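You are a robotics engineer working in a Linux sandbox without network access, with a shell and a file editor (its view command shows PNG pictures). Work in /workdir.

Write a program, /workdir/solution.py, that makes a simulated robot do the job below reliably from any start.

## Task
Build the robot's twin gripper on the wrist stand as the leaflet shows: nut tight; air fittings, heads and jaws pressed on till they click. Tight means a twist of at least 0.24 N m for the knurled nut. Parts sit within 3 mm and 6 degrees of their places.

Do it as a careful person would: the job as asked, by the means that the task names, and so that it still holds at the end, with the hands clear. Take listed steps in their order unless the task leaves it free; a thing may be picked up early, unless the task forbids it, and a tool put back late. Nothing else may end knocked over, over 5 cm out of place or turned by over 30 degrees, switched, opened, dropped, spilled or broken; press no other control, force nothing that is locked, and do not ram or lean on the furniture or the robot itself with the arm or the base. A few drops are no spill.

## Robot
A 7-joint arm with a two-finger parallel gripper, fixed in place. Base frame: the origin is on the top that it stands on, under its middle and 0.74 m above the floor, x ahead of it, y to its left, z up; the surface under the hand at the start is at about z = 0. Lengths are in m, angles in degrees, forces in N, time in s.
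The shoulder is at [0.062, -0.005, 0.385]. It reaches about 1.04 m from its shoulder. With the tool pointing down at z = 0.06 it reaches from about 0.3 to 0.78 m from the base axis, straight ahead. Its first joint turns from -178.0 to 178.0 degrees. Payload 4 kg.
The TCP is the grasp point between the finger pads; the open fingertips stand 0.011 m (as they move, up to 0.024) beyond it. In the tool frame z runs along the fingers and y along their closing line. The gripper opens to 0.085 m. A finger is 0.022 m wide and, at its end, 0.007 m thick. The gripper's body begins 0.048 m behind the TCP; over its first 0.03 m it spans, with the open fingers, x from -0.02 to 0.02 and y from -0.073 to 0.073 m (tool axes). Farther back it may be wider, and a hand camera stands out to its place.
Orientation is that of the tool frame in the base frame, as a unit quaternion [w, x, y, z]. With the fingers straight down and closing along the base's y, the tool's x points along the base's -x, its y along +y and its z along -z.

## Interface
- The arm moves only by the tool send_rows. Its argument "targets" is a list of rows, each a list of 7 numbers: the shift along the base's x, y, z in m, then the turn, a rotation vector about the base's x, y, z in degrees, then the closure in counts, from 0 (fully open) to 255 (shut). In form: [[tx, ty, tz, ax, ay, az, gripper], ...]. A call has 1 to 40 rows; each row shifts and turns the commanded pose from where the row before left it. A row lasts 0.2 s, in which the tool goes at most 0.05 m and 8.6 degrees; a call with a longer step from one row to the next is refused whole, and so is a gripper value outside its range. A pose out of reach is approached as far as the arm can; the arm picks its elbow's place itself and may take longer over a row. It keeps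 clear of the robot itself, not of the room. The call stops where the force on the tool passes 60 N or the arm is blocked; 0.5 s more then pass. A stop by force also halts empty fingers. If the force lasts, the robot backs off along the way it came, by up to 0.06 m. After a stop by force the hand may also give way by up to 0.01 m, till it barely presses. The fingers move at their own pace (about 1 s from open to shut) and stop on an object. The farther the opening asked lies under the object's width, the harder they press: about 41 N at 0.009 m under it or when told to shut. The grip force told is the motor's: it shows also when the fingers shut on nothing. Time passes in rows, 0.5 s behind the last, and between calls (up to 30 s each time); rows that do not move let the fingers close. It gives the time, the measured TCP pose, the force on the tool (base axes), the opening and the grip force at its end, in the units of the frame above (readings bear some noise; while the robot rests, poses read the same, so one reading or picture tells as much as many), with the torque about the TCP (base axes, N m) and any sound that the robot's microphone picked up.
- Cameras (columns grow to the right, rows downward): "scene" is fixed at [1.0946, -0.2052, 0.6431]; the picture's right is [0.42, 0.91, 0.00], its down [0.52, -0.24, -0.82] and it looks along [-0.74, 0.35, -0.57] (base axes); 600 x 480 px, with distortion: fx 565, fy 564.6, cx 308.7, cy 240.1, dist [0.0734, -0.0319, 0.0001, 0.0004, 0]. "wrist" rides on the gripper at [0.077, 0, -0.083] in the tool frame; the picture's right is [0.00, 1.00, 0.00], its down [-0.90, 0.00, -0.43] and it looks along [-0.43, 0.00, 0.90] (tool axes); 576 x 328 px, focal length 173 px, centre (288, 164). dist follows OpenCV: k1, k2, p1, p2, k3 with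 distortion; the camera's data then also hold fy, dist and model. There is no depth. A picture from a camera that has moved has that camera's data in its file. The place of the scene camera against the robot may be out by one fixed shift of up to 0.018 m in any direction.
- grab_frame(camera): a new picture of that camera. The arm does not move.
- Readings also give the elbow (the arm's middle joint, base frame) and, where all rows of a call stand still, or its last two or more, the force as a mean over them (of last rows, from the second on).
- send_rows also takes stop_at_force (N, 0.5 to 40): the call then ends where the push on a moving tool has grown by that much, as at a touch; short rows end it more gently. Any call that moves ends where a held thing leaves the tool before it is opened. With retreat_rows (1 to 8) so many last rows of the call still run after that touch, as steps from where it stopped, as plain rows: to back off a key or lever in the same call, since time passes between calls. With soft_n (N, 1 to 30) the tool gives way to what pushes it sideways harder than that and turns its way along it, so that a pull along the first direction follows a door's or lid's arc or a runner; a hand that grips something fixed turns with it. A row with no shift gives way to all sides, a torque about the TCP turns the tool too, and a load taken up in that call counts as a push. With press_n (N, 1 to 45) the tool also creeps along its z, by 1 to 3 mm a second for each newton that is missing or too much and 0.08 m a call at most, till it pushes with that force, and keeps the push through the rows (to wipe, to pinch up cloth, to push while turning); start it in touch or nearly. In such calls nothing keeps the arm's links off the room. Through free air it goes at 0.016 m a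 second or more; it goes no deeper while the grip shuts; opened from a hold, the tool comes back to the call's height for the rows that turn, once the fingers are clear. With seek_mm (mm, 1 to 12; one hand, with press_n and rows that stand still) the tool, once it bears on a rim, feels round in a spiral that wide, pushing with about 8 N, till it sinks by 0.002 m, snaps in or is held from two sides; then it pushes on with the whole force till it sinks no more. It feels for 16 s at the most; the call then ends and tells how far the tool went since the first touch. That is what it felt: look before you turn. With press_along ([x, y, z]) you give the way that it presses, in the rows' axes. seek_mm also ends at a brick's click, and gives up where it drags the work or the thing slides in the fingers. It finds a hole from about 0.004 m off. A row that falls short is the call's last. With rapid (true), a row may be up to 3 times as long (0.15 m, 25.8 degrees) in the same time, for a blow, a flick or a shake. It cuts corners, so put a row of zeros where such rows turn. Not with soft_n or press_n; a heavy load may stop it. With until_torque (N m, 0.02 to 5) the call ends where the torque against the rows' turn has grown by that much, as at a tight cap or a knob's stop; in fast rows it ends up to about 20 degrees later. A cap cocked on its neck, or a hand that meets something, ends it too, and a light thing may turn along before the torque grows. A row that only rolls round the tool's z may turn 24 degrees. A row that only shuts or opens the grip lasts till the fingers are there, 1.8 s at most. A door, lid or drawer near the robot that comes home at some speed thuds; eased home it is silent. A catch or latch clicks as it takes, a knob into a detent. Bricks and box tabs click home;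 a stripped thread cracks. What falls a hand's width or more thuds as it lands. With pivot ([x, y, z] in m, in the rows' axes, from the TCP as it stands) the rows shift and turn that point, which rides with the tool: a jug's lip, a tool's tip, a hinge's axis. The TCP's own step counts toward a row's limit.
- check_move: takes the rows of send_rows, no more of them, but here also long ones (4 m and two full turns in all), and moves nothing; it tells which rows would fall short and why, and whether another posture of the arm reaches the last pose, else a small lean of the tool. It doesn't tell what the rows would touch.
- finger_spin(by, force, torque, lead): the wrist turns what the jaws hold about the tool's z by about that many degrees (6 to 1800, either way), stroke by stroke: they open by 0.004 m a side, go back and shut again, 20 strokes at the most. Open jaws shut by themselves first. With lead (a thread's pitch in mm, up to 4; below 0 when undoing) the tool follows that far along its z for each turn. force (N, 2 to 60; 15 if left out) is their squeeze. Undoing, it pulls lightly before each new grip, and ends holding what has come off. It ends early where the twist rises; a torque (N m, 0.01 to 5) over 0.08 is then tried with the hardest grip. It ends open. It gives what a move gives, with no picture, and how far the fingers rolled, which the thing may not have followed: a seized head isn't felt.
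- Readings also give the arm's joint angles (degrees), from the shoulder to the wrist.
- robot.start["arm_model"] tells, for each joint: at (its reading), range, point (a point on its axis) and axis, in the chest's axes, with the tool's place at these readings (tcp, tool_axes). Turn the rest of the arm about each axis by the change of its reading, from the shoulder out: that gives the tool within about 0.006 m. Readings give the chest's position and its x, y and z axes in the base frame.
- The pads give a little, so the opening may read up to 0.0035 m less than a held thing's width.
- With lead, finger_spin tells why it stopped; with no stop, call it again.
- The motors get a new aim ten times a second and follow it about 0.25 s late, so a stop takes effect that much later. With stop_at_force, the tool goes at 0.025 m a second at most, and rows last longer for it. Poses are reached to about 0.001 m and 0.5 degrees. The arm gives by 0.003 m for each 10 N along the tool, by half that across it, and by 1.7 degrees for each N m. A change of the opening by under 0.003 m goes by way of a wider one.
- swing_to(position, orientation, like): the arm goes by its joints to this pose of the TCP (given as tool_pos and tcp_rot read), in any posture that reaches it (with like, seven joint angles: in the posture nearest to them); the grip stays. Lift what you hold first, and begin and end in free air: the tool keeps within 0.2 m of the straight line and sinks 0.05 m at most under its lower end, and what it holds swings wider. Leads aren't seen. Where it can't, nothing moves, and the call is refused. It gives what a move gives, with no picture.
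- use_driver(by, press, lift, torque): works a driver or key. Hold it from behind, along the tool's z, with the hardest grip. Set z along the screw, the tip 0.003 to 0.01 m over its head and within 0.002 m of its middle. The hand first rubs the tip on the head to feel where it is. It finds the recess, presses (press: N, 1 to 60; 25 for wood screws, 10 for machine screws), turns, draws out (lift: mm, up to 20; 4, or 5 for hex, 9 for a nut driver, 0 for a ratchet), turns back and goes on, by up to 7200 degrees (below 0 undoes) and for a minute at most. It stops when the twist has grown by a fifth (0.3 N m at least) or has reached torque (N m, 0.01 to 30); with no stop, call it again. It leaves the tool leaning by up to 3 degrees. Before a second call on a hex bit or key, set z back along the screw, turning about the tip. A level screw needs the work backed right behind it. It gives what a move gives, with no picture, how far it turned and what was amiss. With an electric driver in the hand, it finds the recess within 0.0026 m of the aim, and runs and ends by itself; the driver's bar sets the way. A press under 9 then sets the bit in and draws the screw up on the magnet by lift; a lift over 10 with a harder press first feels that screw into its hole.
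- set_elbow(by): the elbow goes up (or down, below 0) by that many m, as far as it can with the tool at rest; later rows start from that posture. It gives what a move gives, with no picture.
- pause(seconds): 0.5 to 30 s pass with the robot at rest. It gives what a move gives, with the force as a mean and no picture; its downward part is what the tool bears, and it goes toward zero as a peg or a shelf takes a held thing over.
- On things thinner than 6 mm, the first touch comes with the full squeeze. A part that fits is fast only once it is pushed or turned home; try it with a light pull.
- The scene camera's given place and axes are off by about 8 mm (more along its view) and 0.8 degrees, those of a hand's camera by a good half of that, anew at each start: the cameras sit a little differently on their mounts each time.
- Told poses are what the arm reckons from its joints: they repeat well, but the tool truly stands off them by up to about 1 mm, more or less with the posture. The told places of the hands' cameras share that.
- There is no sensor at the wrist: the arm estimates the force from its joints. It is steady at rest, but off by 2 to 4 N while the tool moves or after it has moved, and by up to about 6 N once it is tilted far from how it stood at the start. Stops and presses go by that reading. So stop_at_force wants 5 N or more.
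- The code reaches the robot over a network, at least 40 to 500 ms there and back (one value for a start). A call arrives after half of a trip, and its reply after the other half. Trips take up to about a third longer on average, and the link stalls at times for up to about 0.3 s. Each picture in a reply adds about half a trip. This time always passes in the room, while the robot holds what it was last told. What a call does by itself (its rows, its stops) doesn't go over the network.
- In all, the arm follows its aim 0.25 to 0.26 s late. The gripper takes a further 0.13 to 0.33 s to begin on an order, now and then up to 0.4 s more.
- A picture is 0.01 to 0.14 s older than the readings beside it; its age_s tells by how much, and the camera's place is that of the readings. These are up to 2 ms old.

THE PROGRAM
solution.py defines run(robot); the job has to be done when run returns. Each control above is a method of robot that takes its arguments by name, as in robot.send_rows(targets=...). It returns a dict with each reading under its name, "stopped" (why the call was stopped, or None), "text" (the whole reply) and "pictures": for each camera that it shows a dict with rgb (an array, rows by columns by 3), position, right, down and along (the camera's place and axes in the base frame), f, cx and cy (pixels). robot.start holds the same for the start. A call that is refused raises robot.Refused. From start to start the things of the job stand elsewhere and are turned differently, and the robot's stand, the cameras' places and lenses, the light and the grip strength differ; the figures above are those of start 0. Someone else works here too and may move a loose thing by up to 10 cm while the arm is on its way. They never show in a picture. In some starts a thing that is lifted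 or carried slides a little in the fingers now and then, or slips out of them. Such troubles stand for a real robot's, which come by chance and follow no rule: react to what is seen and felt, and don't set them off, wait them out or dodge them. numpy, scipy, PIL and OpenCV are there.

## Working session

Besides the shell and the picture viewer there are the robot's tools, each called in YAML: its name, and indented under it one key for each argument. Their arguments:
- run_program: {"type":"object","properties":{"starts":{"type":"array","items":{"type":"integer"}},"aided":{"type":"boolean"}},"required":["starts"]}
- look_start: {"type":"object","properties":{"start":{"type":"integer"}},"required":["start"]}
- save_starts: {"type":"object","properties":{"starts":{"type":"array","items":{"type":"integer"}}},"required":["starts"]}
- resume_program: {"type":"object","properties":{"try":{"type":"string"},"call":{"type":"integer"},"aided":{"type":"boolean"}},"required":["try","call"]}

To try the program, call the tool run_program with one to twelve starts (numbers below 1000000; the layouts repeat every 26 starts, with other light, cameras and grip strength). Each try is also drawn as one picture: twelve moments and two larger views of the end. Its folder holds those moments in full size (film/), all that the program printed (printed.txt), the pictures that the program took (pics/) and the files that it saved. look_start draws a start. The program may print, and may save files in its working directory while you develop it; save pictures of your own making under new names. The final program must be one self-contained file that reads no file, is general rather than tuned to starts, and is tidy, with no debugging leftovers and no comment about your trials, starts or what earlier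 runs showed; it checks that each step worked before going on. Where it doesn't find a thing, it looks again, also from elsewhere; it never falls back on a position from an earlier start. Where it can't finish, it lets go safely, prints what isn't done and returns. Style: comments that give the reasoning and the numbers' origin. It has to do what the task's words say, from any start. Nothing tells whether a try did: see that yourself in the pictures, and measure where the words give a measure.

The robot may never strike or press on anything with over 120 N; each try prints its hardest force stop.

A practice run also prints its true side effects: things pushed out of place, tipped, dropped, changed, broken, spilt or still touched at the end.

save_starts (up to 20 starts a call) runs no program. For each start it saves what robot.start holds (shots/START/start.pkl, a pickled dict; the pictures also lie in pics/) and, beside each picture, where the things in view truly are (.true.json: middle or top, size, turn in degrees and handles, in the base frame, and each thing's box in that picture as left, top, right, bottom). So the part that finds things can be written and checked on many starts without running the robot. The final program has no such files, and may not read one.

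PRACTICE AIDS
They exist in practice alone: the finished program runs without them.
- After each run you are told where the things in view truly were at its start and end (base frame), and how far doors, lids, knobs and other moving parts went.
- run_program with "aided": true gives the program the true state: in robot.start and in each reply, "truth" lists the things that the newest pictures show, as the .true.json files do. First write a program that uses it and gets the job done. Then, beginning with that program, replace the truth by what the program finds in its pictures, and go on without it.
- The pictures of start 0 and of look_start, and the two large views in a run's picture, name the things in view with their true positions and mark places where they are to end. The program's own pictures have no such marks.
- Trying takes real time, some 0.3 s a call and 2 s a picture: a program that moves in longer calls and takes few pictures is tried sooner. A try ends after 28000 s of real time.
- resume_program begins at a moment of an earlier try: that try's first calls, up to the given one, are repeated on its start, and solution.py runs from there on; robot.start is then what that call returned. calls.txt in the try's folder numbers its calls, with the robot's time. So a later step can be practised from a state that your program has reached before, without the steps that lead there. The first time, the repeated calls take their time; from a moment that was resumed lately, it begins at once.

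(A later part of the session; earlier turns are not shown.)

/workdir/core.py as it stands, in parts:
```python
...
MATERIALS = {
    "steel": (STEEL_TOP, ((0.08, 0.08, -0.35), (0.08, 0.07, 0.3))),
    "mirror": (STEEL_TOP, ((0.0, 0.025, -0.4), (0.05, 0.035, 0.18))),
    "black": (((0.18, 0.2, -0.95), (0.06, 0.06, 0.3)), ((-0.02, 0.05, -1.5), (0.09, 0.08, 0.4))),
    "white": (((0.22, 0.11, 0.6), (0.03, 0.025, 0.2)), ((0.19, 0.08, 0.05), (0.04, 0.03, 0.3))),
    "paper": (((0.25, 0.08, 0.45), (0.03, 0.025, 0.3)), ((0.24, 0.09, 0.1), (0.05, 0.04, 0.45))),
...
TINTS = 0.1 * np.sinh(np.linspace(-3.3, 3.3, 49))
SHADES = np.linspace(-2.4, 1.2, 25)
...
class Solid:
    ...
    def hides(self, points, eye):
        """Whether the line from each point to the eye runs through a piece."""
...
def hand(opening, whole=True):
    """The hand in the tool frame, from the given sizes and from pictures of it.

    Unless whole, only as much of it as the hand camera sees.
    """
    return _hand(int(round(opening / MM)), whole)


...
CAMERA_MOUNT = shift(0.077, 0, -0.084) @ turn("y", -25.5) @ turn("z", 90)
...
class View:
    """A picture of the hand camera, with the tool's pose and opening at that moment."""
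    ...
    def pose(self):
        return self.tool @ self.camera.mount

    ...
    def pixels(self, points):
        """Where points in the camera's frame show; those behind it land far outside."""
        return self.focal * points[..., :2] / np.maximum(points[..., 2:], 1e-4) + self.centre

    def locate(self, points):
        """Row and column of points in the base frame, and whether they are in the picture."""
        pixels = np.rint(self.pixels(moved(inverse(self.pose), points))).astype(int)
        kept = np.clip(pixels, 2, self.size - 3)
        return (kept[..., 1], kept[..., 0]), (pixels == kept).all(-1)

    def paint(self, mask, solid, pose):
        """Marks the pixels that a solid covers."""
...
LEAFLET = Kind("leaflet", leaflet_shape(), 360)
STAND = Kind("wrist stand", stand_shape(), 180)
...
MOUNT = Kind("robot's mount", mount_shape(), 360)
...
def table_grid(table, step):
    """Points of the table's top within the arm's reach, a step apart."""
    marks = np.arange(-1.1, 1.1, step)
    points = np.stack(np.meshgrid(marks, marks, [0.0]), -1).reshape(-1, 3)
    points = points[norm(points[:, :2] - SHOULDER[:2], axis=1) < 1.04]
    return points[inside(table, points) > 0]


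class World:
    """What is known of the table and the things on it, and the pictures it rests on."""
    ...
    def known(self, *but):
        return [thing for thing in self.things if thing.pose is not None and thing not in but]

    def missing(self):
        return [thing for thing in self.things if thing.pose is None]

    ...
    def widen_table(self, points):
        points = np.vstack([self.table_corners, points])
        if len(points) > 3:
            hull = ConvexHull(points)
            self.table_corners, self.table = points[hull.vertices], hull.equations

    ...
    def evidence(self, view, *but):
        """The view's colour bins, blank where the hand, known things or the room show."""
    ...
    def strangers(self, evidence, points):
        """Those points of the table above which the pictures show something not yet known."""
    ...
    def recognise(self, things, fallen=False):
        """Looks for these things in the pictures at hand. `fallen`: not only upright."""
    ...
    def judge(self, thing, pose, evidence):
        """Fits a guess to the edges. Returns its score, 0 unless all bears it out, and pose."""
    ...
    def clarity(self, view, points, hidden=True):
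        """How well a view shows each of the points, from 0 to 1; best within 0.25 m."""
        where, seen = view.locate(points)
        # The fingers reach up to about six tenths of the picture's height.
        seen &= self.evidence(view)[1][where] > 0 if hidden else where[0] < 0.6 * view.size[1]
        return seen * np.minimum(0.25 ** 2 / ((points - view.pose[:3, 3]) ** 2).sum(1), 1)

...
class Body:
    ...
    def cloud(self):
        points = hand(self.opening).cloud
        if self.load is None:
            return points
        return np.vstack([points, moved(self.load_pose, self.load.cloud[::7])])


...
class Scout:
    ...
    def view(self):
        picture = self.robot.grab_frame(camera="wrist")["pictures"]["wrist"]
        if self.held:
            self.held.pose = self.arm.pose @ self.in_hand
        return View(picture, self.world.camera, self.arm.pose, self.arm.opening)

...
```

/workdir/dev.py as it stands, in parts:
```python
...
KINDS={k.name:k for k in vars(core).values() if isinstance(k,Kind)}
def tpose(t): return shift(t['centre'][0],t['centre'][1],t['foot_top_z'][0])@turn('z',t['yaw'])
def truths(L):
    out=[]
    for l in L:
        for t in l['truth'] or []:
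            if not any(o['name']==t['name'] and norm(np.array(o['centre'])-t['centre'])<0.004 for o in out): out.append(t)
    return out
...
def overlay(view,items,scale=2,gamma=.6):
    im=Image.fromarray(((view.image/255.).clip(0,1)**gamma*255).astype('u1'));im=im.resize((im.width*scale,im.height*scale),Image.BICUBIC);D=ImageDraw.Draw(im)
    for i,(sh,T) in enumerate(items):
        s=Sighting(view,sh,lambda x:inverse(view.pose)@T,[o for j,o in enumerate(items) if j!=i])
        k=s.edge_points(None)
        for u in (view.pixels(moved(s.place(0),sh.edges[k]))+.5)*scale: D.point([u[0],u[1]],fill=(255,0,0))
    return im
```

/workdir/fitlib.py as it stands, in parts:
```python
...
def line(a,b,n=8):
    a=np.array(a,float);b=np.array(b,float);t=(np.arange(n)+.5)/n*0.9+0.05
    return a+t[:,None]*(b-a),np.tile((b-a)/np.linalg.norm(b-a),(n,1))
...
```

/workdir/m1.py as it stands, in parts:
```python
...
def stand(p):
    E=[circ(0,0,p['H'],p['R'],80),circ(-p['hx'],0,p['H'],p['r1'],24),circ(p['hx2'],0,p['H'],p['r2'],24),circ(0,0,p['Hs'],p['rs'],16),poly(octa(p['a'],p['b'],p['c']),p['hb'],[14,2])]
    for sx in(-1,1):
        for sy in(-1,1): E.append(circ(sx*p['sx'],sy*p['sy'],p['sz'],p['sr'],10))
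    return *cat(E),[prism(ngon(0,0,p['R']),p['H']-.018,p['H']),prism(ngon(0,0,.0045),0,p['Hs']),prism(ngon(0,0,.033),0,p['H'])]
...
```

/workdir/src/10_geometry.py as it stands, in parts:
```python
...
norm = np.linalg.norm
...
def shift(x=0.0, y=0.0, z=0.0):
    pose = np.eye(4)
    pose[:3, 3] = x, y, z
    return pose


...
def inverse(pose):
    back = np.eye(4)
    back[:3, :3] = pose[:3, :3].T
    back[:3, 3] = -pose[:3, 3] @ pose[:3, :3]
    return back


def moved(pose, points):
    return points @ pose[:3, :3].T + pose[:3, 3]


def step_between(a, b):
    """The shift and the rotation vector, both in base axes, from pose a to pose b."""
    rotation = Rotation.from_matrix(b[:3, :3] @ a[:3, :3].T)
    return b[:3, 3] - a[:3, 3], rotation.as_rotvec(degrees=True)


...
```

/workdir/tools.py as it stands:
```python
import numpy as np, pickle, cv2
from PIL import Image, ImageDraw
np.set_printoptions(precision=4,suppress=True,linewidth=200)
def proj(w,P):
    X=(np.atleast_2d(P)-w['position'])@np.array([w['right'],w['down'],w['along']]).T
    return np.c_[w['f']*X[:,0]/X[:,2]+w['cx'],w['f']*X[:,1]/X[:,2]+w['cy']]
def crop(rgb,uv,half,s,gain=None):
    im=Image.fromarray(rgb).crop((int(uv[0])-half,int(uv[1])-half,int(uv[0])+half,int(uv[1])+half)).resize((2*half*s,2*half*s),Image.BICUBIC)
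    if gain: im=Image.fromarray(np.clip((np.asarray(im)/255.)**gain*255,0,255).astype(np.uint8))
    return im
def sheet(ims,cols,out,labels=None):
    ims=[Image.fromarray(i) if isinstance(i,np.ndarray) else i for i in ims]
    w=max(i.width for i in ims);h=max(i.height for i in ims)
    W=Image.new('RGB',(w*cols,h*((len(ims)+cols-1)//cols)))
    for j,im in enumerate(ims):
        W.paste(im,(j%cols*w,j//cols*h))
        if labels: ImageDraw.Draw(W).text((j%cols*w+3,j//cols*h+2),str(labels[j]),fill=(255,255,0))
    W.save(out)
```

run_program:
  starts: [132,133,134,135,136,137,138,139,140,141,142,143]
  aided: true

```text
start 132: the program ran to its end; ended at 115 s after 64 calls; force stops 0; side effects: none; picture: runs/015_start132/film.png
truly, at the start (base frame, m): thick dowel middle [0.72, 0.272, 0.016], turned -117.0 degrees; thin dowel middle [0.586, 0.487, 0.016], turned 24.0 degrees; carrier bar middle [-0.04, 0.402, 0.011], turned 142.0 degrees; thick washer middle [0.531, 0.123, 0.005], turned 126.0 degrees; knurled nut middle [0.204, 0.382, 0.011], turned -45.0 degrees; air fitting middle [0.498, 0.189, 0.019], turned 176.0 degrees; air fitting middle [0.435, 0.198, 0.019], turned -63.0 degrees; blue gripper head middle [0.155, 0.13, 0.028], turned 39.0 degrees; black vee jaw middle [0.202, 0.294, 0.022], turned -64.0 degrees; black vee jaw middle [0.134, 0.311, 0.022], turned -18.0 degrees; orange gripper head middle [0.326, 0.078, 0.028], turned 19.0 degrees; white vee jaw middle [0.394, 0.329, 0.022], turned 129.0 degrees; white vee jaw middle [0.738, 0.207, 0.022], turned -108.0 degrees
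truly, at the end (base frame, m): thick dowel middle [0.72, 0.272, 0.016], turned -117.0 degrees; thin dowel middle [0.586, 0.487, 0.016], turned 24.0 degrees; carrier bar middle [-0.04, 0.402, 0.011], turned 142.0 degrees; thick washer middle [0.531, 0.123, 0.005], turned 126.0 degrees; knurled nut middle [0.204, 0.382, 0.011], turned -45.0 degrees; air fitting middle [0.498, 0.189, 0.019], turned 176.0 degrees; air fitting middle [0.435, 0.198, 0.019], turned -63.0 degrees; blue gripper head middle [0.155, 0.13, 0.028], turned 39.0 degrees; black vee jaw middle [0.202, 0.294, 0.022], turned -64.0 degrees; black vee jaw middle [0.134, 0.311, 0.022], turned -18.0 degrees; orange gripper head middle [0.326, 0.078, 0.028], turned 19.0 degrees; white vee jaw middle [0.394, 0.329, 0.022], turned 129.0 degrees; white vee jaw middle [0.738, 0.207, 0.022], turned -108.0 degrees; leaflet middle [0.32, 0.53, 0.133], turned -1.0 degrees
orient [np.float64(0.8732352694751264), np.float64(0.8067337242960102)]
calibrated 0.8504519386136802
16 views, missing ['thin dowel'] cpu 33

start 133: the program ran to its end; ended at 80 s after 42 calls; force stops 0; side effects: none; picture: runs/015_start133/film.png
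truly, at the start (base frame, m): thick dowel middle [0.565, -0.211, 0.016], turned 135.0 degrees; thin dowel middle [0.746, 0.037, 0.016], turned 121.0 degrees; carrier bar middle [0.015, -0.165, 0.011], turned -11.0 degrees; thick washer middle [0.271, -0.295, 0.005], turned -34.0 degrees; knurled nut middle [0.526, -0.097, 0.011], turned -82.0 degrees; air fitting middle [0.762, -0.113, 0.019], turned -131.0 degrees; air fitting middle [0.611, -0.27, 0.019], turned 175.0 degrees; blue gripper head middle [0.479, -0.022, 0.028], turned -102.0 degrees; black vee jaw middle [0.29, -0.043, 0.022], turned 112.0 degrees; black vee jaw middle [0.205, -0.231, 0.022], turned 131.0 degrees; orange gripper head middle [0.399, -0.299, 0.028], turned -174.0 degrees; white vee jaw middle [0.6, -0.166, 0.022], turned -75.0 degrees; white vee jaw middle [0.813, -0.152, 0.022], turned 8.0 degrees
truly, at the end (base frame, m): thick dowel middle [0.565, -0.211, 0.016], turned 135.0 degrees; thin dowel middle [0.746, 0.037, 0.016], turned 121.0 degrees; carrier bar middle [0.015, -0.165, 0.011], turned -11.0 degrees; thick washer middle [0.271, -0.295, 0.005], turned -34.0 degrees; knurled nut middle [0.526, -0.097, 0.011], turned -82.0 degrees; air fitting middle [0.762, -0.113, 0.019], turned -131.0 degrees; air fitting middle [0.611, -0.27, 0.019], turned 175.0 degrees; blue gripper head middle [0.479, -0.022, 0.028], turned -102.0 degrees; black vee jaw middle [0.205, -0.231, 0.022], turned 131.0 degrees; orange gripper head middle [0.399, -0.299, 0.028], turned -174.0 degrees; white vee jaw middle [0.6, -0.166, 0.022], turned -75.0 degrees; white vee jaw middle [0.813, -0.152, 0.022], turned 8.0 degrees; dowel holder middle [0.67, -0.05, 0.008], turned 0.0 degrees; leaflet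 middle [0.35, 0.152, 0.133], turned 3.0 degrees
orient [np.float64(0.8746610703216261), np.float64(0.800585116722897)]
calibrated 0.8248819850006777
12 views, missing [] cpu 14

start 134: the program ran to its end; ended at 126 s after 70 calls; force stops 0; side effects: none; picture: runs/015_start134/film.png
truly, at the start (base frame, m): thick dowel middle [0.438, -0.221, 0.016], turned -32.0 degrees; thin dowel middle [0.532, -0.062, 0.016], turned -174.0 degrees; carrier bar middle [0.35, 0.151, 0.011], turned 128.0 degrees; thick washer middle [0.302, -0.11, 0.005], turned -11.0 degrees; knurled nut middle [0.307, -0.214, 0.011], turned -171.0 degrees; air fitting middle [0.615, -0.225, 0.019], turned 53.0 degrees; air fitting middle [0.579, -0.346, 0.019], turned -6.0 degrees; blue gripper head middle [0.233, -0.031, 0.028], turned -63.0 degrees; black vee jaw middle [0.577, -0.02, 0.022], turned -80.0 degrees; black vee jaw middle [0.253, 0.346, 0.022], turned 112.0 degrees; orange gripper head middle [0.791, -0.467, 0.028], turned -12.0 degrees; white vee jaw middle [0.526, 0.012, 0.022], turned 43.0 degrees; white vee jaw middle [0.888, -0.314, 0.022], turned 164.0 degrees; leaflet middle [0.59, 0.176, 0.133], turned -43.0 degrees
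truly, at the end (base frame, m): thick dowel middle [0.438, -0.221, 0.016], turned -32.0 degrees; thin dowel middle [0.532, -0.062, 0.016], turned -174.0 degrees; carrier bar middle [0.35, 0.151, 0.011], turned 128.0 degrees; thick washer middle [0.302, -0.11, 0.005], turned -11.0 degrees; knurled nut middle [0.307, -0.214, 0.011], turned -171.0 degrees; air fitting middle [0.615, -0.225, 0.019], turned 53.0 degrees; air fitting middle [0.579, -0.346, 0.019], turned -6.0 degrees; blue gripper head middle [0.233, -0.031, 0.028], turned -63.0 degrees; black vee jaw middle [0.577, -0.02, 0.022], turned -80.0 degrees; black vee jaw middle [0.253, 0.346, 0.022], turned 112.0 degrees; orange gripper head middle [0.791, -0.467, 0.028], turned -12.0 degrees; white vee jaw middle [0.526, 0.012, 0.022], turned 43.0 degrees; white vee jaw middle [0.888, -0.314, 0.022], turned 164.0 degrees; dowel holder middle [0.721, -0.226, 0.008], turned -45.0 degrees; leaflet middle [0.59, 0.176, 0.133], turned -43.0 degrees
orient [np.float64(0.7010138708250736), np.float64(0.7824837894060644)]
calibrated 0.7754288754514554
20 views, missing ['knurled nut'] cpu 33

start 135: the program ran to its end; ended at 57 s after 31 calls; force stops 0; side effects: none; picture: runs/015_start135/film.png
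truly, at the start (base frame, m): thick dowel middle [0.236, 0.177, 0.016], turned -80.0 degrees; thin dowel middle [0.658, 0.207, 0.016], turned -85.0 degrees; carrier bar middle [0.102, 0.264, 0.011], turned -19.0 degrees; thick washer middle [0.764, 0.171, 0.005], turned -72.0 degrees; knurled nut middle [0.506, 0.327, 0.011], turned -71.0 degrees; air fitting middle [0.603, 0.222, 0.019], turned 138.0 degrees; air fitting middle [0.538, 0.266, 0.019], turned 91.0 degrees; blue gripper head middle [0.359, 0.365, 0.028], turned -115.0 degrees; black vee jaw middle [0.419, 0.115, 0.022], turned 140.0 degrees; black vee jaw middle [0.332, 0.126, 0.022], turned 114.0 degrees; orange gripper head middle [0.916, 0.158, 0.028], turned -132.0 degrees; white vee jaw middle [0.496, 0.193, 0.022], turned -97.0 degrees; white vee jaw middle [0.879, 0.253, 0.022], turned -15.0 degrees; leaflet middle [0.374, 0.557, 0.133], turned 2.0 degrees; dowel holder middle [0.67, 0.35, 0.008], turned 0.0 degrees
truly, at the end (base frame, m): thick dowel middle [0.236, 0.177, 0.016], turned -80.0 degrees; thin dowel middle [0.658, 0.207, 0.016], turned -85.0 degrees; carrier bar middle [0.102, 0.264, 0.011], turned -19.0 degrees; thick washer middle [0.764, 0.171, 0.005], turned -72.0 degrees; knurled nut middle [0.506, 0.327, 0.011], turned -71.0 degrees; air fitting middle [0.603, 0.222, 0.019], turned 138.0 degrees; air fitting middle [0.538, 0.266, 0.019], turned 91.0 degrees; blue gripper head middle [0.359, 0.365, 0.028], turned -115.0 degrees; black vee jaw middle [0.419, 0.115, 0.022], turned 140.0 degrees; black vee jaw middle [0.332, 0.126, 0.022], turned 114.0 degrees; orange gripper head middle [0.916, 0.158, 0.028], turned -132.0 degrees; white vee jaw middle [0.496, 0.193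, 0.022], turned -97.0 degrees; white vee jaw middle [0.879, 0.253, 0.022], turned -15.0 degrees; dowel holder middle [0.67, 0.35, 0.008], turned 0.0 degrees; leaflet middle [0.374, 0.557, 0.133], turned 2.0 degrees
orient [np.float64(0.5372848848911689), np.float64(0.5409869887653697)]
calibrated 0.5459538541507123
TROUBLE the wrist stand doesn't look as it should
8 views, missing ['dowel holder', 'thick dowel', 'thin dowel', 'carrier bar', 'thick washer', 'knurled nut', 'air fitting', 'air fitting', 'blue gripper head', 'orange gripper head', 'black vee jaw', 'black vee jaw', 'white vee jaw', 'white vee jaw'] cpu 2

start 136: the program ran to its end; ended at 72 s after 36 calls; force stops 0; side effects: none; picture: runs/015_start136/film.png
truly, at the start (base frame, m): thick dowel middle [0.759, -0.166, 0.016], turned -172.0 degrees; thin dowel middle [0.683, -0.323, 0.016], turned -46.0 degrees; carrier bar middle [0.403, 0.056, 0.011], turned -23.0 degrees; thick washer middle [0.292, -0.153, 0.005], turned -63.0 degrees; knurled nut middle [0.285, -0.009, 0.011], turned 41.0 degrees; air fitting middle [0.718, -0.342, 0.019], turned 33.0 degrees; air fitting middle [0.618, -0.214, 0.019], turned 173.0 degrees; blue gripper head middle [0.592, -0.062, 0.028], turned -42.0 degrees; black vee jaw middle [0.372, 0.269, 0.022], turned -152.0 degrees; black vee jaw middle [0.288, 0.176, 0.022], turned -122.0 degrees; orange gripper head middle [0.651, -0.397, 0.028], turned 102.0 degrees; white vee jaw middle [0.879, -0.238, 0.022], turned -11.0 degrees; white vee jaw middle [0.772, -0.38, 0.022], turned 53.0 degrees; leaflet middle [0.613, 0.154, 0.133], turned -47.0 degrees; dowel holder middle [0.721, -0.226, 0.008], turned -45.0 degrees
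truly, at the end (base frame, m): thick dowel middle [0.759, -0.166, 0.016], turned -172.0 degrees; thin dowel middle [0.683, -0.323, 0.016], turned -46.0 degrees; carrier bar middle [0.403, 0.056, 0.011], turned -23.0 degrees; thick washer middle [0.292, -0.153, 0.005], turned -63.0 degrees; knurled nut middle [0.285, -0.009, 0.011], turned 41.0 degrees; air fitting middle [0.718, -0.342, 0.019], turned 33.0 degrees; air fitting middle [0.618, -0.214, 0.019], turned 173.0 degrees; blue gripper head middle [0.592, -0.062, 0.028], turned -42.0 degrees; black vee jaw middle [0.372, 0.269, 0.022], turned -152.0 degrees; black vee jaw middle [0.288, 0.176, 0.022], turned -122.0 degrees; orange gripper head middle [0.651, -0.397, 0.028], turned 102.0 degrees; white vee jaw middle [0.879, -0.238, 0.022], turned -11.0 degrees; white vee jaw middle [0.772, -0.38, 0.022], turned 53.0 degrees; leaflet middle [0.613, 0.154, 0.133], turned -47.0 degrees
orient [np.float64(0.8062107482476618), np.float64(0.8798746107129548)]
calibrated 0.858341640654063
9 views, missing [] cpu 15

start 137: the program ran to its end; ended at 74 s after 43 calls; force stops 0; side effects: none; picture: runs/015_start137/film.png
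truly, at the start (base frame, m): thick dowel middle [0.438, 0.315, 0.016], turned -134.0 degrees; thin dowel middle [0.444, 0.121, 0.016], turned 103.0 degrees; carrier bar middle [-0.091, 0.318, 0.011], turned -73.0 degrees; thick washer middle [0.391, 0.097, 0.005], turned -72.0 degrees; knurled nut middle [0.379, 0.407, 0.011], turned -120.0 degrees; air fitting middle [0.712, 0.135, 0.019], turned 30.0 degrees; air fitting middle [0.533, 0.418, 0.019], turned 157.0 degrees; blue gripper head middle [0.159, 0.359, 0.028], turned 172.0 degrees; black vee jaw middle [0.103, 0.479, 0.022], turned -135.0 degrees; black vee jaw middle [0.054, 0.294, 0.022], turned 8.0 degrees; orange gripper head middle [0.488, 0.241, 0.028], turned 62.0 degrees; white vee jaw middle [0.634, 0.212, 0.022], turned 144.0 degrees; white vee jaw middle [0.488, 0.145, 0.022], turned -120.0 degrees
truly, at the end (base frame, m): thin dowel middle [0.444, 0.121, 0.016], turned 103.0 degrees; carrier bar middle [-0.091, 0.318, 0.011], turned -73.0 degrees; thick washer middle [0.391, 0.097, 0.005], turned -72.0 degrees; air fitting middle [0.712, 0.135, 0.019], turned 30.0 degrees; air fitting middle [0.533, 0.418, 0.019], turned 157.0 degrees; blue gripper head middle [0.159, 0.359, 0.028], turned 172.0 degrees; black vee jaw middle [0.054, 0.294, 0.022], turned 8.0 degrees; orange gripper head middle [0.488, 0.241, 0.028], turned 62.0 degrees; white vee jaw middle [0.634, 0.212, 0.022], turned 144.0 degrees; white vee jaw middle [0.488, 0.145, 0.022], turned -120.0 degrees; dowel holder middle [0.62, 0.35, 0.008], turned 0.0 degrees
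orient [np.float64(0.8860282164287472), np.float64(0.8144032560524819)]
calibrated 0.8625640365982759
9 views, missing [] cpu 14

start 138: the program ran to its end; ended at 47 s after 30 calls; force stops 0; side effects: none; picture: runs/015_start138/film.png
truly, at the start (base frame, m): thick dowel middle [0.318, 0.167, 0.016], turned 159.0 degrees; thin dowel middle [0.517, 0.295, 0.016], turned 3.0 degrees; carrier bar middle [0.122, 0.356, 0.011], turned -3.0 degrees; thick washer middle [0.468, 0.156, 0.005], turned -127.0 degrees; knurled nut middle [0.069, 0.448, 0.011], turned 61.0 degrees; air fitting middle [0.51, 0.214, 0.019], turned 44.0 degrees; air fitting middle [0.834, 0.393, 0.019], turned -48.0 degrees; blue gripper head middle [0.356, 0.375, 0.028], turned 176.0 degrees; black vee jaw middle [0.254, 0.242, 0.022], turned -160.0 degrees; black vee jaw middle [0.143, 0.274, 0.022], turned -6.0 degrees; orange gripper head middle [0.499, 0.38, 0.028], turned 64.0 degrees; white vee jaw middle [0.592, 0.246, 0.022], turned 27.0 degrees; white vee jaw middle [0.763, 0.217, 0.022], turned 6.0 degrees; dowel holder middle [0.67, 0.35, 0.008], turned 0.0 degrees
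truly, at the end (base frame, m): thick dowel middle [0.318, 0.167, 0.016], turned 159.0 degrees; thin dowel middle [0.517, 0.295, 0.016], turned 3.0 degrees; carrier bar middle [0.122, 0.356, 0.011], turned -3.0 degrees; thick washer middle [0.468, 0.156, 0.005], turned -127.0 degrees; knurled nut middle [0.069, 0.448, 0.011], turned 61.0 degrees; air fitting middle [0.51, 0.214, 0.019], turned 44.0 degrees; air fitting middle [0.834, 0.393, 0.019], turned -48.0 degrees; blue gripper head middle [0.356, 0.375, 0.028], turned 176.0 degrees; black vee jaw middle [0.254, 0.242, 0.022], turned -160.0 degrees; black vee jaw middle [0.143, 0.274, 0.022], turned -6.0 degrees; orange gripper head middle [0.499, 0.38, 0.028], turned 64.0 degrees; white vee jaw middle [0.592, 0.246, 0.022], turned 27.0 degrees; white vee jaw middle [0.763, 0.217, 0.022], turned 6.0 degrees; dowel holder middle [0.67, 0.35, 0.008], turned 0.0 degrees; leaflet middle [0.427, 0.561, 0.133], turned -2.0 degrees
orient [np.float64(0.7500157396302984), np.float64(0.8351925927005553)]
calibrated 0.8215917790050246
8 views, missing [] cpu 12

start 139: the program ran to its end; ended at 56 s after 33 calls; force stops 0; side effects: none; picture: runs/015_start139/film.png
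truly, at the start (base frame, m): thick dowel middle [0.359, 0.297, 0.016], turned -45.0 degrees; thin dowel middle [0.195, 0.337, 0.016], turned 22.0 degrees; carrier bar middle [0.719, 0.697, 0.011], turned 39.0 degrees; thick washer middle [0.32, 0.597, 0.005], turned -71.0 degrees; knurled nut middle [0.238, 0.619, 0.011], turned -92.0 degrees; air fitting middle [0.209, 0.567, 0.019], turned 64.0 degrees; air fitting middle [0.322, 0.236, 0.019], turned 127.0 degrees; blue gripper head middle [0.434, 0.548, 0.028], turned 59.0 degrees; black vee jaw middle [0.453, 0.428, 0.022], turned 155.0 degrees; black vee jaw middle [0.455, 0.723, 0.022], turned 12.0 degrees; orange gripper head middle [0.108, 0.555, 0.028], turned 139.0 degrees; white vee jaw middle [0.217, 0.078, 0.022], turned 63.0 degrees; white vee jaw middle [0.025, 0.269, 0.022], turned -8.0 degrees; dowel holder middle [0.198, 0.198, 0.008], turned -135.0 degrees
truly, at the end (base frame, m): thick dowel middle [0.359, 0.297, 0.016], turned -45.0 degrees; thin dowel middle [0.195, 0.337, 0.016], turned 22.0 degrees; carrier bar middle [0.719, 0.697, 0.011], turned 39.0 degrees; thick washer middle [0.32, 0.597, 0.005], turned -71.0 degrees; knurled nut middle [0.238, 0.619, 0.011], turned -92.0 degrees; air fitting middle [0.209, 0.567, 0.019], turned 64.0 degrees; air fitting middle [0.322, 0.236, 0.019], turned 127.0 degrees; blue gripper head middle [0.434, 0.548, 0.028], turned 59.0 degrees; black vee jaw middle [0.453, 0.428, 0.022], turned 155.0 degrees; black vee jaw middle [0.455, 0.723, 0.022], turned 12.0 degrees; orange gripper head middle [0.108, 0.555, 0.028], turned 139.0 degrees; white vee jaw middle [0.217, 0.078, 0.022], turned 63.0 degrees; white vee jaw middle [0.025, 0.269, 0.022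], turned -8.0 degrees; dowel holder middle [0.198, 0.198, 0.008], turned -135.0 degrees
orient [np.float64(0.7567495173869626), np.float64(0.838894504971571)]
calibrated 0.811537168397849
9 views, missing [] cpu 13

start 140: the program ran to its end; ended at 53 s after 34 calls; force stops 0; side effects: none; picture: runs/015_start140/film.png
truly, at the start (base frame, m): thick dowel middle [0.692, 0.173, 0.016], turned -107.0 degrees; thin dowel middle [0.528, 0.118, 0.016], turned 61.0 degrees; carrier bar middle [0.865, 0.087, 0.011], turned -180.0 degrees; thick washer middle [0.308, 0.31, 0.005], turned 170.0 degrees; knurled nut middle [0.638, 0.394, 0.011], turned -147.0 degrees; air fitting middle [0.219, 0.036, 0.019], turned 38.0 degrees; air fitting middle [0.395, 0.317, 0.019], turned 83.0 degrees; blue gripper head middle [0.438, 0.089, 0.028], turned -155.0 degrees; black vee jaw middle [0.783, 0.267, 0.022], turned 147.0 degrees; black vee jaw middle [0.675, 0.245, 0.022], turned 41.0 degrees; orange gripper head middle [0.647, 0.087, 0.028], turned -155.0 degrees; white vee jaw middle [0.115, 0.371, 0.022], turned -24.0 degrees; white vee jaw middle [0.421, 0.256, 0.022], turned -72.0 degrees; dowel holder middle [0.28, 0.1, 0.008], turned -180.0 degrees
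truly, at the end (base frame, m): thick dowel middle [0.692, 0.173, 0.016], turned -107.0 degrees; thin dowel middle [0.528, 0.118, 0.016], turned 61.0 degrees; carrier bar middle [0.865, 0.087, 0.011], turned -180.0 degrees; thick washer middle [0.308, 0.31, 0.005], turned 170.0 degrees; knurled nut middle [0.638, 0.394, 0.011], turned -147.0 degrees; air fitting middle [0.395, 0.317, 0.019], turned 83.0 degrees; blue gripper head middle [0.438, 0.089, 0.028], turned -155.0 degrees; black vee jaw middle [0.783, 0.267, 0.022], turned 147.0 degrees; black vee jaw middle [0.675, 0.245, 0.022], turned 41.0 degrees; orange gripper head middle [0.647, 0.087, 0.028], turned -155.0 degrees; white vee jaw middle [0.115, 0.371, 0.022], turned -24.0 degrees; white vee jaw middle [0.421, 0.256, 0.022], turned -72.0 degrees; leaflet middle [0.482, -0.082, 0.133], turned -179.0 degrees; dowel holder middle [0.28, 0.1, 0.008], turned -180.0 degrees
orient [np.float64(0.5239606460376813), np.float64(0.5205759823764521)]
calibrated 0.5300549947090913
TROUBLE the wrist stand doesn't look as it should
8 views, missing ['dowel holder', 'thick dowel', 'thin dowel', 'carrier bar', 'thick washer', 'knurled nut', 'air fitting', 'air fitting', 'blue gripper head', 'orange gripper head', 'black vee jaw', 'black vee jaw', 'white vee jaw', 'white vee jaw'] cpu 3

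start 141: the program ran to its end; ended at 63 s after 38 calls; force stops 0; side effects: none; picture: runs/015_start141/film.png
truly, at the start (base frame, m): thick dowel middle [0.737, 0.236, 0.016], turned 25.0 degrees; thin dowel middle [0.464, 0.305, 0.016], turned 90.0 degrees; carrier bar middle [0.231, 0.319, 0.011], turned -167.0 degrees; thick washer middle [0.675, 0.143, 0.005], turned 133.0 degrees; knurled nut middle [0.151, 0.164, 0.011], turned 95.0 degrees; air fitting middle [0.423, 0.329, 0.019], turned 156.0 degrees; air fitting middle [0.612, 0.069, 0.019], turned -82.0 degrees; blue gripper head middle [0.516, 0.141, 0.028], turned -80.0 degrees; black vee jaw middle [0.207, 0.108, 0.022], turned 119.0 degrees; black vee jaw middle [0.014, 0.354, 0.022], turned 104.0 degrees; orange gripper head middle [0.333, 0.075, 0.028], turned 8.0 degrees; white vee jaw middle [0.764, 0.349, 0.022], turned 162.0 degrees; white vee jaw middle [0.459, 0.252, 0.022], turned -30.0 degrees; dowel holder middle [0.62, 0.3, 0.008], turned 0.0 degrees
truly, at the end (base frame, m): thick dowel middle [0.737, 0.236, 0.016], turned 25.0 degrees; thin dowel middle [0.464, 0.305, 0.016], turned 90.0 degrees; carrier bar middle [0.231, 0.319, 0.011], turned -167.0 degrees; thick washer middle [0.675, 0.143, 0.005], turned 133.0 degrees; knurled nut middle [0.151, 0.164, 0.011], turned 95.0 degrees; air fitting middle [0.423, 0.329, 0.019], turned 156.0 degrees; air fitting middle [0.612, 0.069, 0.019], turned -82.0 degrees; blue gripper head middle [0.516, 0.141, 0.028], turned -80.0 degrees; black vee jaw middle [0.207, 0.108, 0.022], turned 119.0 degrees; black vee jaw middle [0.014, 0.354, 0.022], turned 104.0 degrees; orange gripper head middle [0.333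, 0.075, 0.028], turned 8.0 degrees; white vee jaw middle [0.764, 0.349, 0.022], turned 162.0 degrees; white vee jaw middle [0.459, 0.252, 0.022], turned -30.0 degrees; leaflet middle [0.448, 0.486, 0.133], turned -1.0 degrees
orient [np.float64(0.8564543594868302), np.float64(0.7919663846536933)]
calibrated 0.8510801525463009
9 views, missing [] cpu 13

start 142: the program ran to its end; ended at 45 s after 31 calls; force stops 0; side effects: none; picture: runs/015_start142/film.png
truly, at the start (base frame, m): thick dowel middle [0.464, 0.162, 0.016], turned -99.0 degrees; thin dowel middle [0.558, 0.131, 0.016], turned 11.0 degrees; carrier bar middle [0.245, 0.191, 0.011], turned -178.0 degrees; thick washer middle [0.548, -0.19, 0.005], turned -65.0 degrees; knurled nut middle [0.539, 0.189, 0.011], turned 101.0 degrees; air fitting middle [0.961, 0.071, 0.019], turned -73.0 degrees; air fitting middle [0.847, 0.053, 0.019], turned 105.0 degrees; blue gripper head middle [0.474, -0.099, 0.028], turned -161.0 degrees; black vee jaw middle [0.306, -0.003, 0.022], turned 116.0 degrees; black vee jaw middle [0.355, 0.031, 0.022], turned 49.0 degrees; orange gripper head middle [0.93, -0.137, 0.028], turned 89.0 degrees; white vee jaw middle [0.616, 0.101, 0.022], turned 179.0 degrees; white vee jaw middle [0.614, 0.051, 0.022], turned 65.0 degrees; leaflet middle [0.484, 0.329, 0.133], turned 0.0 degrees
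truly, at the end (base frame, m): thick dowel middle [0.464, 0.162, 0.016], turned -99.0 degrees; thin dowel middle [0.558, 0.131, 0.016], turned 11.0 degrees; carrier bar middle [0.245, 0.191, 0.011], turned -178.0 degrees; thick washer middle [0.548, -0.19, 0.005], turned -65.0 degrees; knurled nut middle [0.539, 0.189, 0.011], turned 101.0 degrees; air fitting middle [0.961, 0.071, 0.019], turned -73.0 degrees; air fitting middle [0.847, 0.053, 0.019], turned 105.0 degrees; blue gripper head middle [0.474, -0.099, 0.028], turned -161.0 degrees; black vee jaw middle [0.306, -0.003, 0.022], turned 116.0 degrees; black vee jaw middle [0.355, 0.031, 0.022], turned 49.0 degrees; orange gripper head middle [0.93, -0.137, 0.028], turned 89.0 degrees; white vee jaw middle [0.616, 0.101, 0.022], turned 179.0 degrees; white vee jaw middle [0.614, 0.051, 0.022], turned 65.0 degrees; leaflet middle [0.484, 0.329, 0.133], turned 0.0 degrees; dowel holder middle [0.77, 0.15, 0.008], turned 0.0 degrees
orient [np.float64(0.8306970506265499), np.float64(0.7533213635469229)]
calibrated 0.8247458263026063
8 views, missing [] cpu 11

start 143: the program ran to its end; ended at 50 s after 30 calls; force stops 0; side effects: none; picture: runs/015_start143/film.png
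truly, at the start (base frame, m): thick dowel middle [0.764, 0.425, 0.016], turned 141.0 degrees; thin dowel middle [0.476, 0.285, 0.016], turned 13.0 degrees; carrier bar middle [0.04, 0.377, 0.011], turned -77.0 degrees; thick washer middle [0.468, 0.129, 0.005], turned -7.0 degrees; knurled nut middle [0.305, 0.354, 0.011], turned 165.0 degrees; air fitting middle [0.603, 0.213, 0.019], turned -56.0 degrees; air fitting middle [0.65, 0.439, 0.019], turned -3.0 degrees; blue gripper head middle [0.366, 0.071, 0.028], turned -179.0 degrees; black vee jaw middle [0.133, 0.19, 0.022], turned 31.0 degrees; black vee jaw middle [0.165, 0.393, 0.022], turned 140.0 degrees; orange gripper head middle [0.455, 0.371, 0.028], turned 82.0 degrees; white vee jaw middle [0.749, 0.136, 0.022], turned -136.0 degrees; white vee jaw middle [0.527, 0.034, 0.022], turned -49.0 degrees; dowel holder middle [0.62, 0.35, 0.008], turned 0.0 degrees
truly, at the end (base frame, m): thick dowel middle [0.764, 0.425, 0.016], turned 141.0 degrees; thin dowel middle [0.476, 0.285, 0.016], turned 13.0 degrees; carrier bar middle [0.04, 0.377, 0.011], turned -77.0 degrees; thick washer middle [0.468, 0.129, 0.005], turned -7.0 degrees; knurled nut middle [0.305, 0.354, 0.011], turned 165.0 degrees; air fitting middle [0.603, 0.213, 0.019], turned -56.0 degrees; air fitting middle [0.65, 0.439, 0.019], turned -3.0 degrees; blue gripper head middle [0.366, 0.071, 0.028], turned -179.0 degrees; black vee jaw middle [0.133, 0.19, 0.022], turned 31.0 degrees; black vee jaw middle [0.165, 0.393, 0.022], turned 140.0 degrees; orange gripper head middle [0.455, 0.371, 0.028], turned 82.0 degrees; white vee jaw middle [0.749, 0.136, 0.022], turned -136.0 degrees; white vee jaw middle [0.527, 0.034, 0.022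], turned -49.0 degrees; dowel holder middle [0.62, 0.35, 0.008], turned 0.0 degrees; leaflet middle [0.358, 0.542, 0.133], turned 2.0 degrees
orient [np.float64(0.8938544597692979), np.float64(0.8248262508476302)]
calibrated 0.872941442382567
8 views, missing [] cpu 13
```

```bash
cd /workdir && export OMP_NUM_THREADS=1 && cat >> dev.py <<'E'
def load(d):
    d=glob.glob(f'runs/{d}')[-1] if '_' in str(d) else sorted(glob.glob(f'runs/*_start{d}'))[-1]
    L=pickle.load(open(d+'/log.pkl','rb')); w=pickle.load(open(d+'/world.pkl','rb'))
    W=World(); W.camera.mount=w['mount']; W.wall=w['wall']; W.widen_table(w['table'])
    for t,p in zip(W.things,w['poses']): t.pose=p
    V=[View(l['pic'],W.camera,l['pose'],l['width']) for l in L]
    return W,V,L
def around(view,items,p,half=60,scale=3):
    u=view.pixels(moved(inverse(view.pose),np.array(p)))
    im=overlay(view,items,scale); return im.crop([int(scale*x) for x in (u[0]-half,u[1]-half,u[0]+half,u[1]+half)])
E
python - <<'E'
from dev import *
ims=[]
for n in (135,140):
    W,V,L=load(n); print(step_between(CAMERA_MOUNT,W.camera.mount))
    ims+=[around(V[i],[(STAND.shape,W.stand.pose)],W.stand.middle,90,2) for i in (1,2,4,6)]
for n,name in ((132,'thin dowel'),(134,'knurled nut')):
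    W,V,L=load(n); T=truths(L); t=[t for t in T if t['name']==name]
    p=t[0]['centre'] if t else [0.586, 0.487, 0.016]
    q=[float(W.clarity(v,np.array([p]),False)[0]) for v in V]; print(np.round(q,2))
    ims+=[around(V[i],[(k.kind.shape,k.pose) for k in W.known()],p,45,4) for i in np.argsort(q)[::-1][:2]]
    th=[x for x in W.missing()][0]; W.views=V[-12:]
    core.DEBUG=lambda th,pose,*a: print(pose[:3,3],np.round(a,2))
    W.recognise([th]); print(W.judge(th,shift(*p[:2]),[W.evidence(v) for v in W.views])[0])
sheet(ims,4,'v/a.png')
E
```

```text
(array([-0.0023, -0.0009,  0.0019]), array([ 0.1441, -0.3956, -0.1008]))
(array([-0.003 ,  0.0011,  0.0047]), array([-0.0098,  0.2549, -0.8357]))
[0.   0.   0.   0.22 0.   0.   0.   0.   0.   0.   0.   0.   0.   0.   0.   0.  ]
[0.1566 0.1697 0.    ] [43.35 65.15  0.28  0.27  0.  ]
[0.3463 0.0931 0.    ] [35.16 75.64  0.38  0.37  0.04]
[0.3051 0.1383 0.    ] [ 70.71 572.58   0.24   0.91   0.01]
0
[0.29 0.26 0.3  0.   0.38 0.33 0.3  0.34 0.72 0.   0.77 0.   0.   0.   0.   0.   0.   0.   0.   0.  ]
[ 0.3071 -0.214   0.0001] [ 266.76 1311.11    0.84    1.      0.23]
[ 0.307  -0.2141  0.    ] [ 271.02 1311.88    0.84    1.      0.23]
0.0
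```

View /workdir/v/a.png

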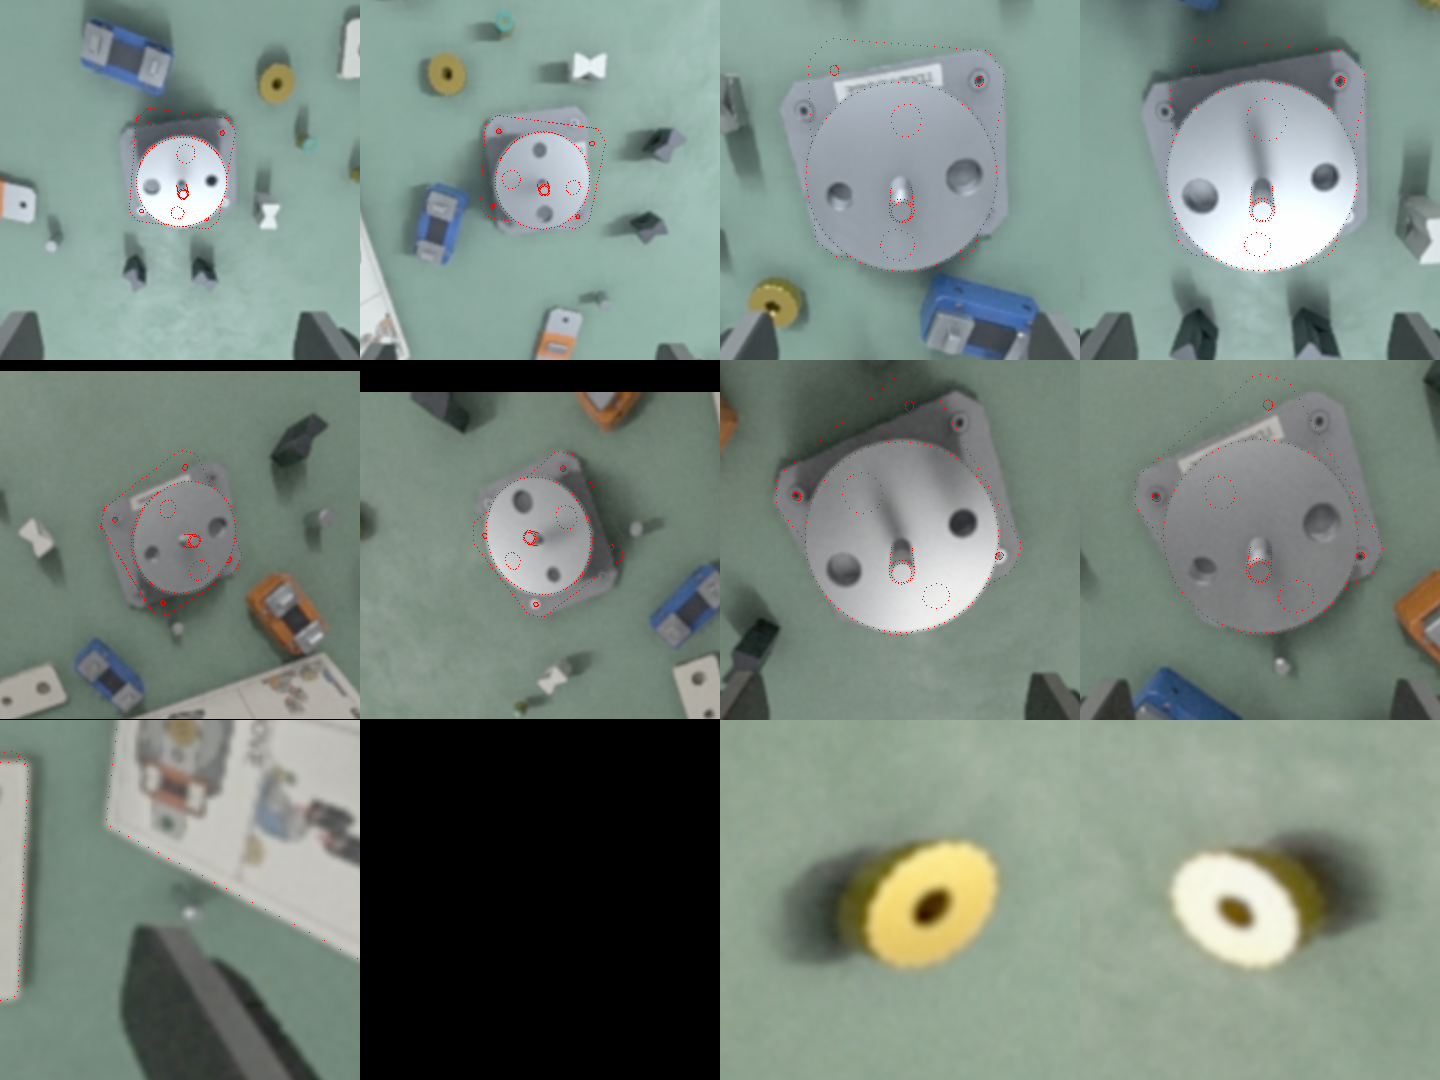

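```bash
cd /workdir && export OMP_NUM_THREADS=1 && cat > t2.py <<'E'
from dev import *
# per-material colour samples at true poses
S={}
names=list(MATERIALS)
for n in range(130,144):
    if n in (135,140): continue
    W,V,L=load(n); T=truths(L)
    items=[(KINDS[t['name']].shape,tpose(t)) for t in T if t['name'] not in('leaflet',)]+[(STAND.shape,W.stand.pose),(LEAFLET.shape,W.leaflet.pose),(MOUNT.shape,np.eye(4))]
    for v in V:
        eye=v.pose[:3,3]
        for i,(sh,P) in enumerate(items[:-2]):
            if norm(P[:3,3]-eye)>.42: continue
            k=np.arange(0,len(sh.skin),max(1,len(sh.skin)//300)); p=moved(P,sh.skin[k]); nr=sh.normals[k]@P[:3,:3].T
            ok=((eye-p)*nr).sum(1)/norm(eye-p,axis=1)>.3
            wh,ins=v.locate(p); ok&=ins
            if not ok.any(): continue
            m=np.zeros(v.colours.shape,'u1'); v.paint(m,sh,P); m=cv2.erode(m,np.ones((3,3))); ok&=m[wh]>0
            for s2,P2 in items+[(hand(v.opening,False),v.tool)]:
                if ok.any(): ok[ok]=~s2.hides(moved(inverse(P2),p[ok]),moved(inverse(P2),eye))
            b=np.unravel_index(v.colours[wh][ok],(49,49,25)); c=np.c_[TINTS[b[0]],TINTS[b[1]],SHADES[b[2]]]
            for mat,up,cc in zip(sh.materials[k][ok],nr[ok,2]>.45,c): S.setdefault((names[mat],bool(up)),[]).append(cc)
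pickle.dump(S,open('v/cols.pkl','wb'))
for k in sorted(S):
    c=np.array(S[k]); print(k,len(c),*[np.percentile(c[:,j],[3,16,50,84,97]).round(2) for j in range(3)])
E
python t2.py; python - <<'E'
from dev import *
ims=[]
for n in (131,132,133):
    W,V,L=load(n); W.views=V[:8]
    st=W.strangers([W.evidence(v) for v in W.views],table_grid(W.table,.005))
    im=Image.new('RGB',(500,400)); D=ImageDraw.Draw(im); f=lambda p:(int(100+p[0]*350),int(220-p[1]*300))
    D.polygon([f(p) for p in W.table_corners],outline='green')
    for t in W.known():
        for p in moved(t.pose,t.kind.shape.cloud[::10]): D.point(f(p),fill='gray')
    for p in st: D.point(f(p),fill='red')
    for v in V[8:]:
        D.line([f(v.tool[:3,3]),f(v.pose[:3,3])],fill='yellow'); D.text(f(v.pose[:3,3]),str(V.index(v)))
    print(len(st)); ims.append(im)
sheet(ims,3,'v/a.png')
E
```

```text
('black', False) 6521 [-0.19 -0.09 -0.01  0.07  0.16] [-0.07  0.    0.07  0.16  0.22] [-2.1  -1.8  -1.35 -0.93 -0.6 ]
('black', True) 7053 [0.03 0.13 0.19 0.22 0.22] [0.06 0.16 0.22 0.25 0.25] [-1.2 -0.9 -0.6 -0.3  0. ]
('blue', False) 1203 [-0.51 -0.45 -0.29 -0.19 -0.06] [0.29 0.51 0.68 0.78 0.78] [-1.35 -1.2  -0.75 -0.45 -0.3 ]
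('blue', True) 1038 [-0.34 -0.25 -0.09  0.13  0.19] [0.22 0.39 0.68 0.78 0.78] [-1.05 -0.6  -0.15  0.    0.45]
('brass', False) 5277 [0.07 0.16 0.22 0.34 0.39] [-1.35 -1.03 -0.78 -0.45 -0.22] [-1.2  -0.9  -0.75 -0.45 -0.15]
('brass', True) 3591 [0.22 0.34 0.45 0.45 0.45] [-1.03 -0.89 -0.78 -0.51 -0.04] [-0.75 -0.45 -0.15  0.3   0.75]
('hole', False) 19 [-0.55 -0.45 -0.39 -0.1   0.2 ] [-0.17 -0.03  0.01  0.03  0.06] [-0.78 -0.17 -0.15  0.    0.21]
('hole', True) 2099 [-0.45  0.06  0.19  0.39  0.68] [-1.03 -0.39  0.16  0.25  0.34] [-2.4  -2.1  -1.05 -0.3   0.15]
('mirror', False) 4231 [-0.07 -0.04 -0.01  0.03  0.13] [-0.01  0.    0.03  0.06  0.13] [-0.75 -0.6  -0.3  -0.15  0.15]
('mirror', True) 1931 [0.11 0.16 0.19 0.22 0.22] [0.07 0.11 0.16 0.19 0.19] [-0.15  0.15  0.3   0.45  0.9 ]
('orange', False) 916 [0.45 0.59 0.78 0.89 0.89] [-1.03 -0.78 -0.59 -0.34 -0.13] [-1.35 -1.05 -0.75 -0.3  -0.15]
('orange', True) 961 [0.29 0.51 0.78 0.89 0.89] [-0.8  -0.68 -0.29  0.01  0.13] [-0.9  -0.45 -0.15  0.15  0.63]
('paper', False) 583 [0.09 0.16 0.22 0.25 0.25] [-0.01  0.01  0.04  0.06  0.07] [-0.6  -0.3   0.15  0.3   0.45]
('paper', True) 2700 [0.22 0.22 0.25 0.25 0.25] [0.04 0.06 0.07 0.07 0.09] [-0.15  0.45  0.6   0.6   0.75]
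('steel', False) 1592 [-0.13  0.01  0.16  0.25  0.78] [-0.45  0.03  0.13  0.25  0.68] [-1.2  -0.75 -0.3   0.15  0.45]
('steel', True) 8354 [0.16 0.19 0.22 0.22 0.25] [0.13 0.16 0.19 0.19 0.22] [-0.45  0.15  0.3   0.6   0.9 ]
('teal', False) 656 [-0.51 -0.34 -0.07  0.16  0.25] [-0.78 -0.45 -0.16 -0.03  0.01] [-0.75 -0.6  -0.45  0.    0.15]
('teal', True) 1725 [-0.78 -0.59 -0.45 -0.16  0.1 ] [-0.11 -0.01  0.03  0.04  0.07] [-0.6  -0.15  0.    0.    0.3 ]
('white', False) 3557 [0.11 0.16 0.19 0.22 0.22] [0.03 0.04 0.07 0.09 0.11] [-0.6  -0.3   0.    0.45  0.6 ]
('white', True) 1393 [0.19 0.22 0.22 0.25 0.25] [0.07 0.09 0.11 0.13 0.13] [-0.19  0.45  0.75  0.75  0.9 ]
878
61
21
```

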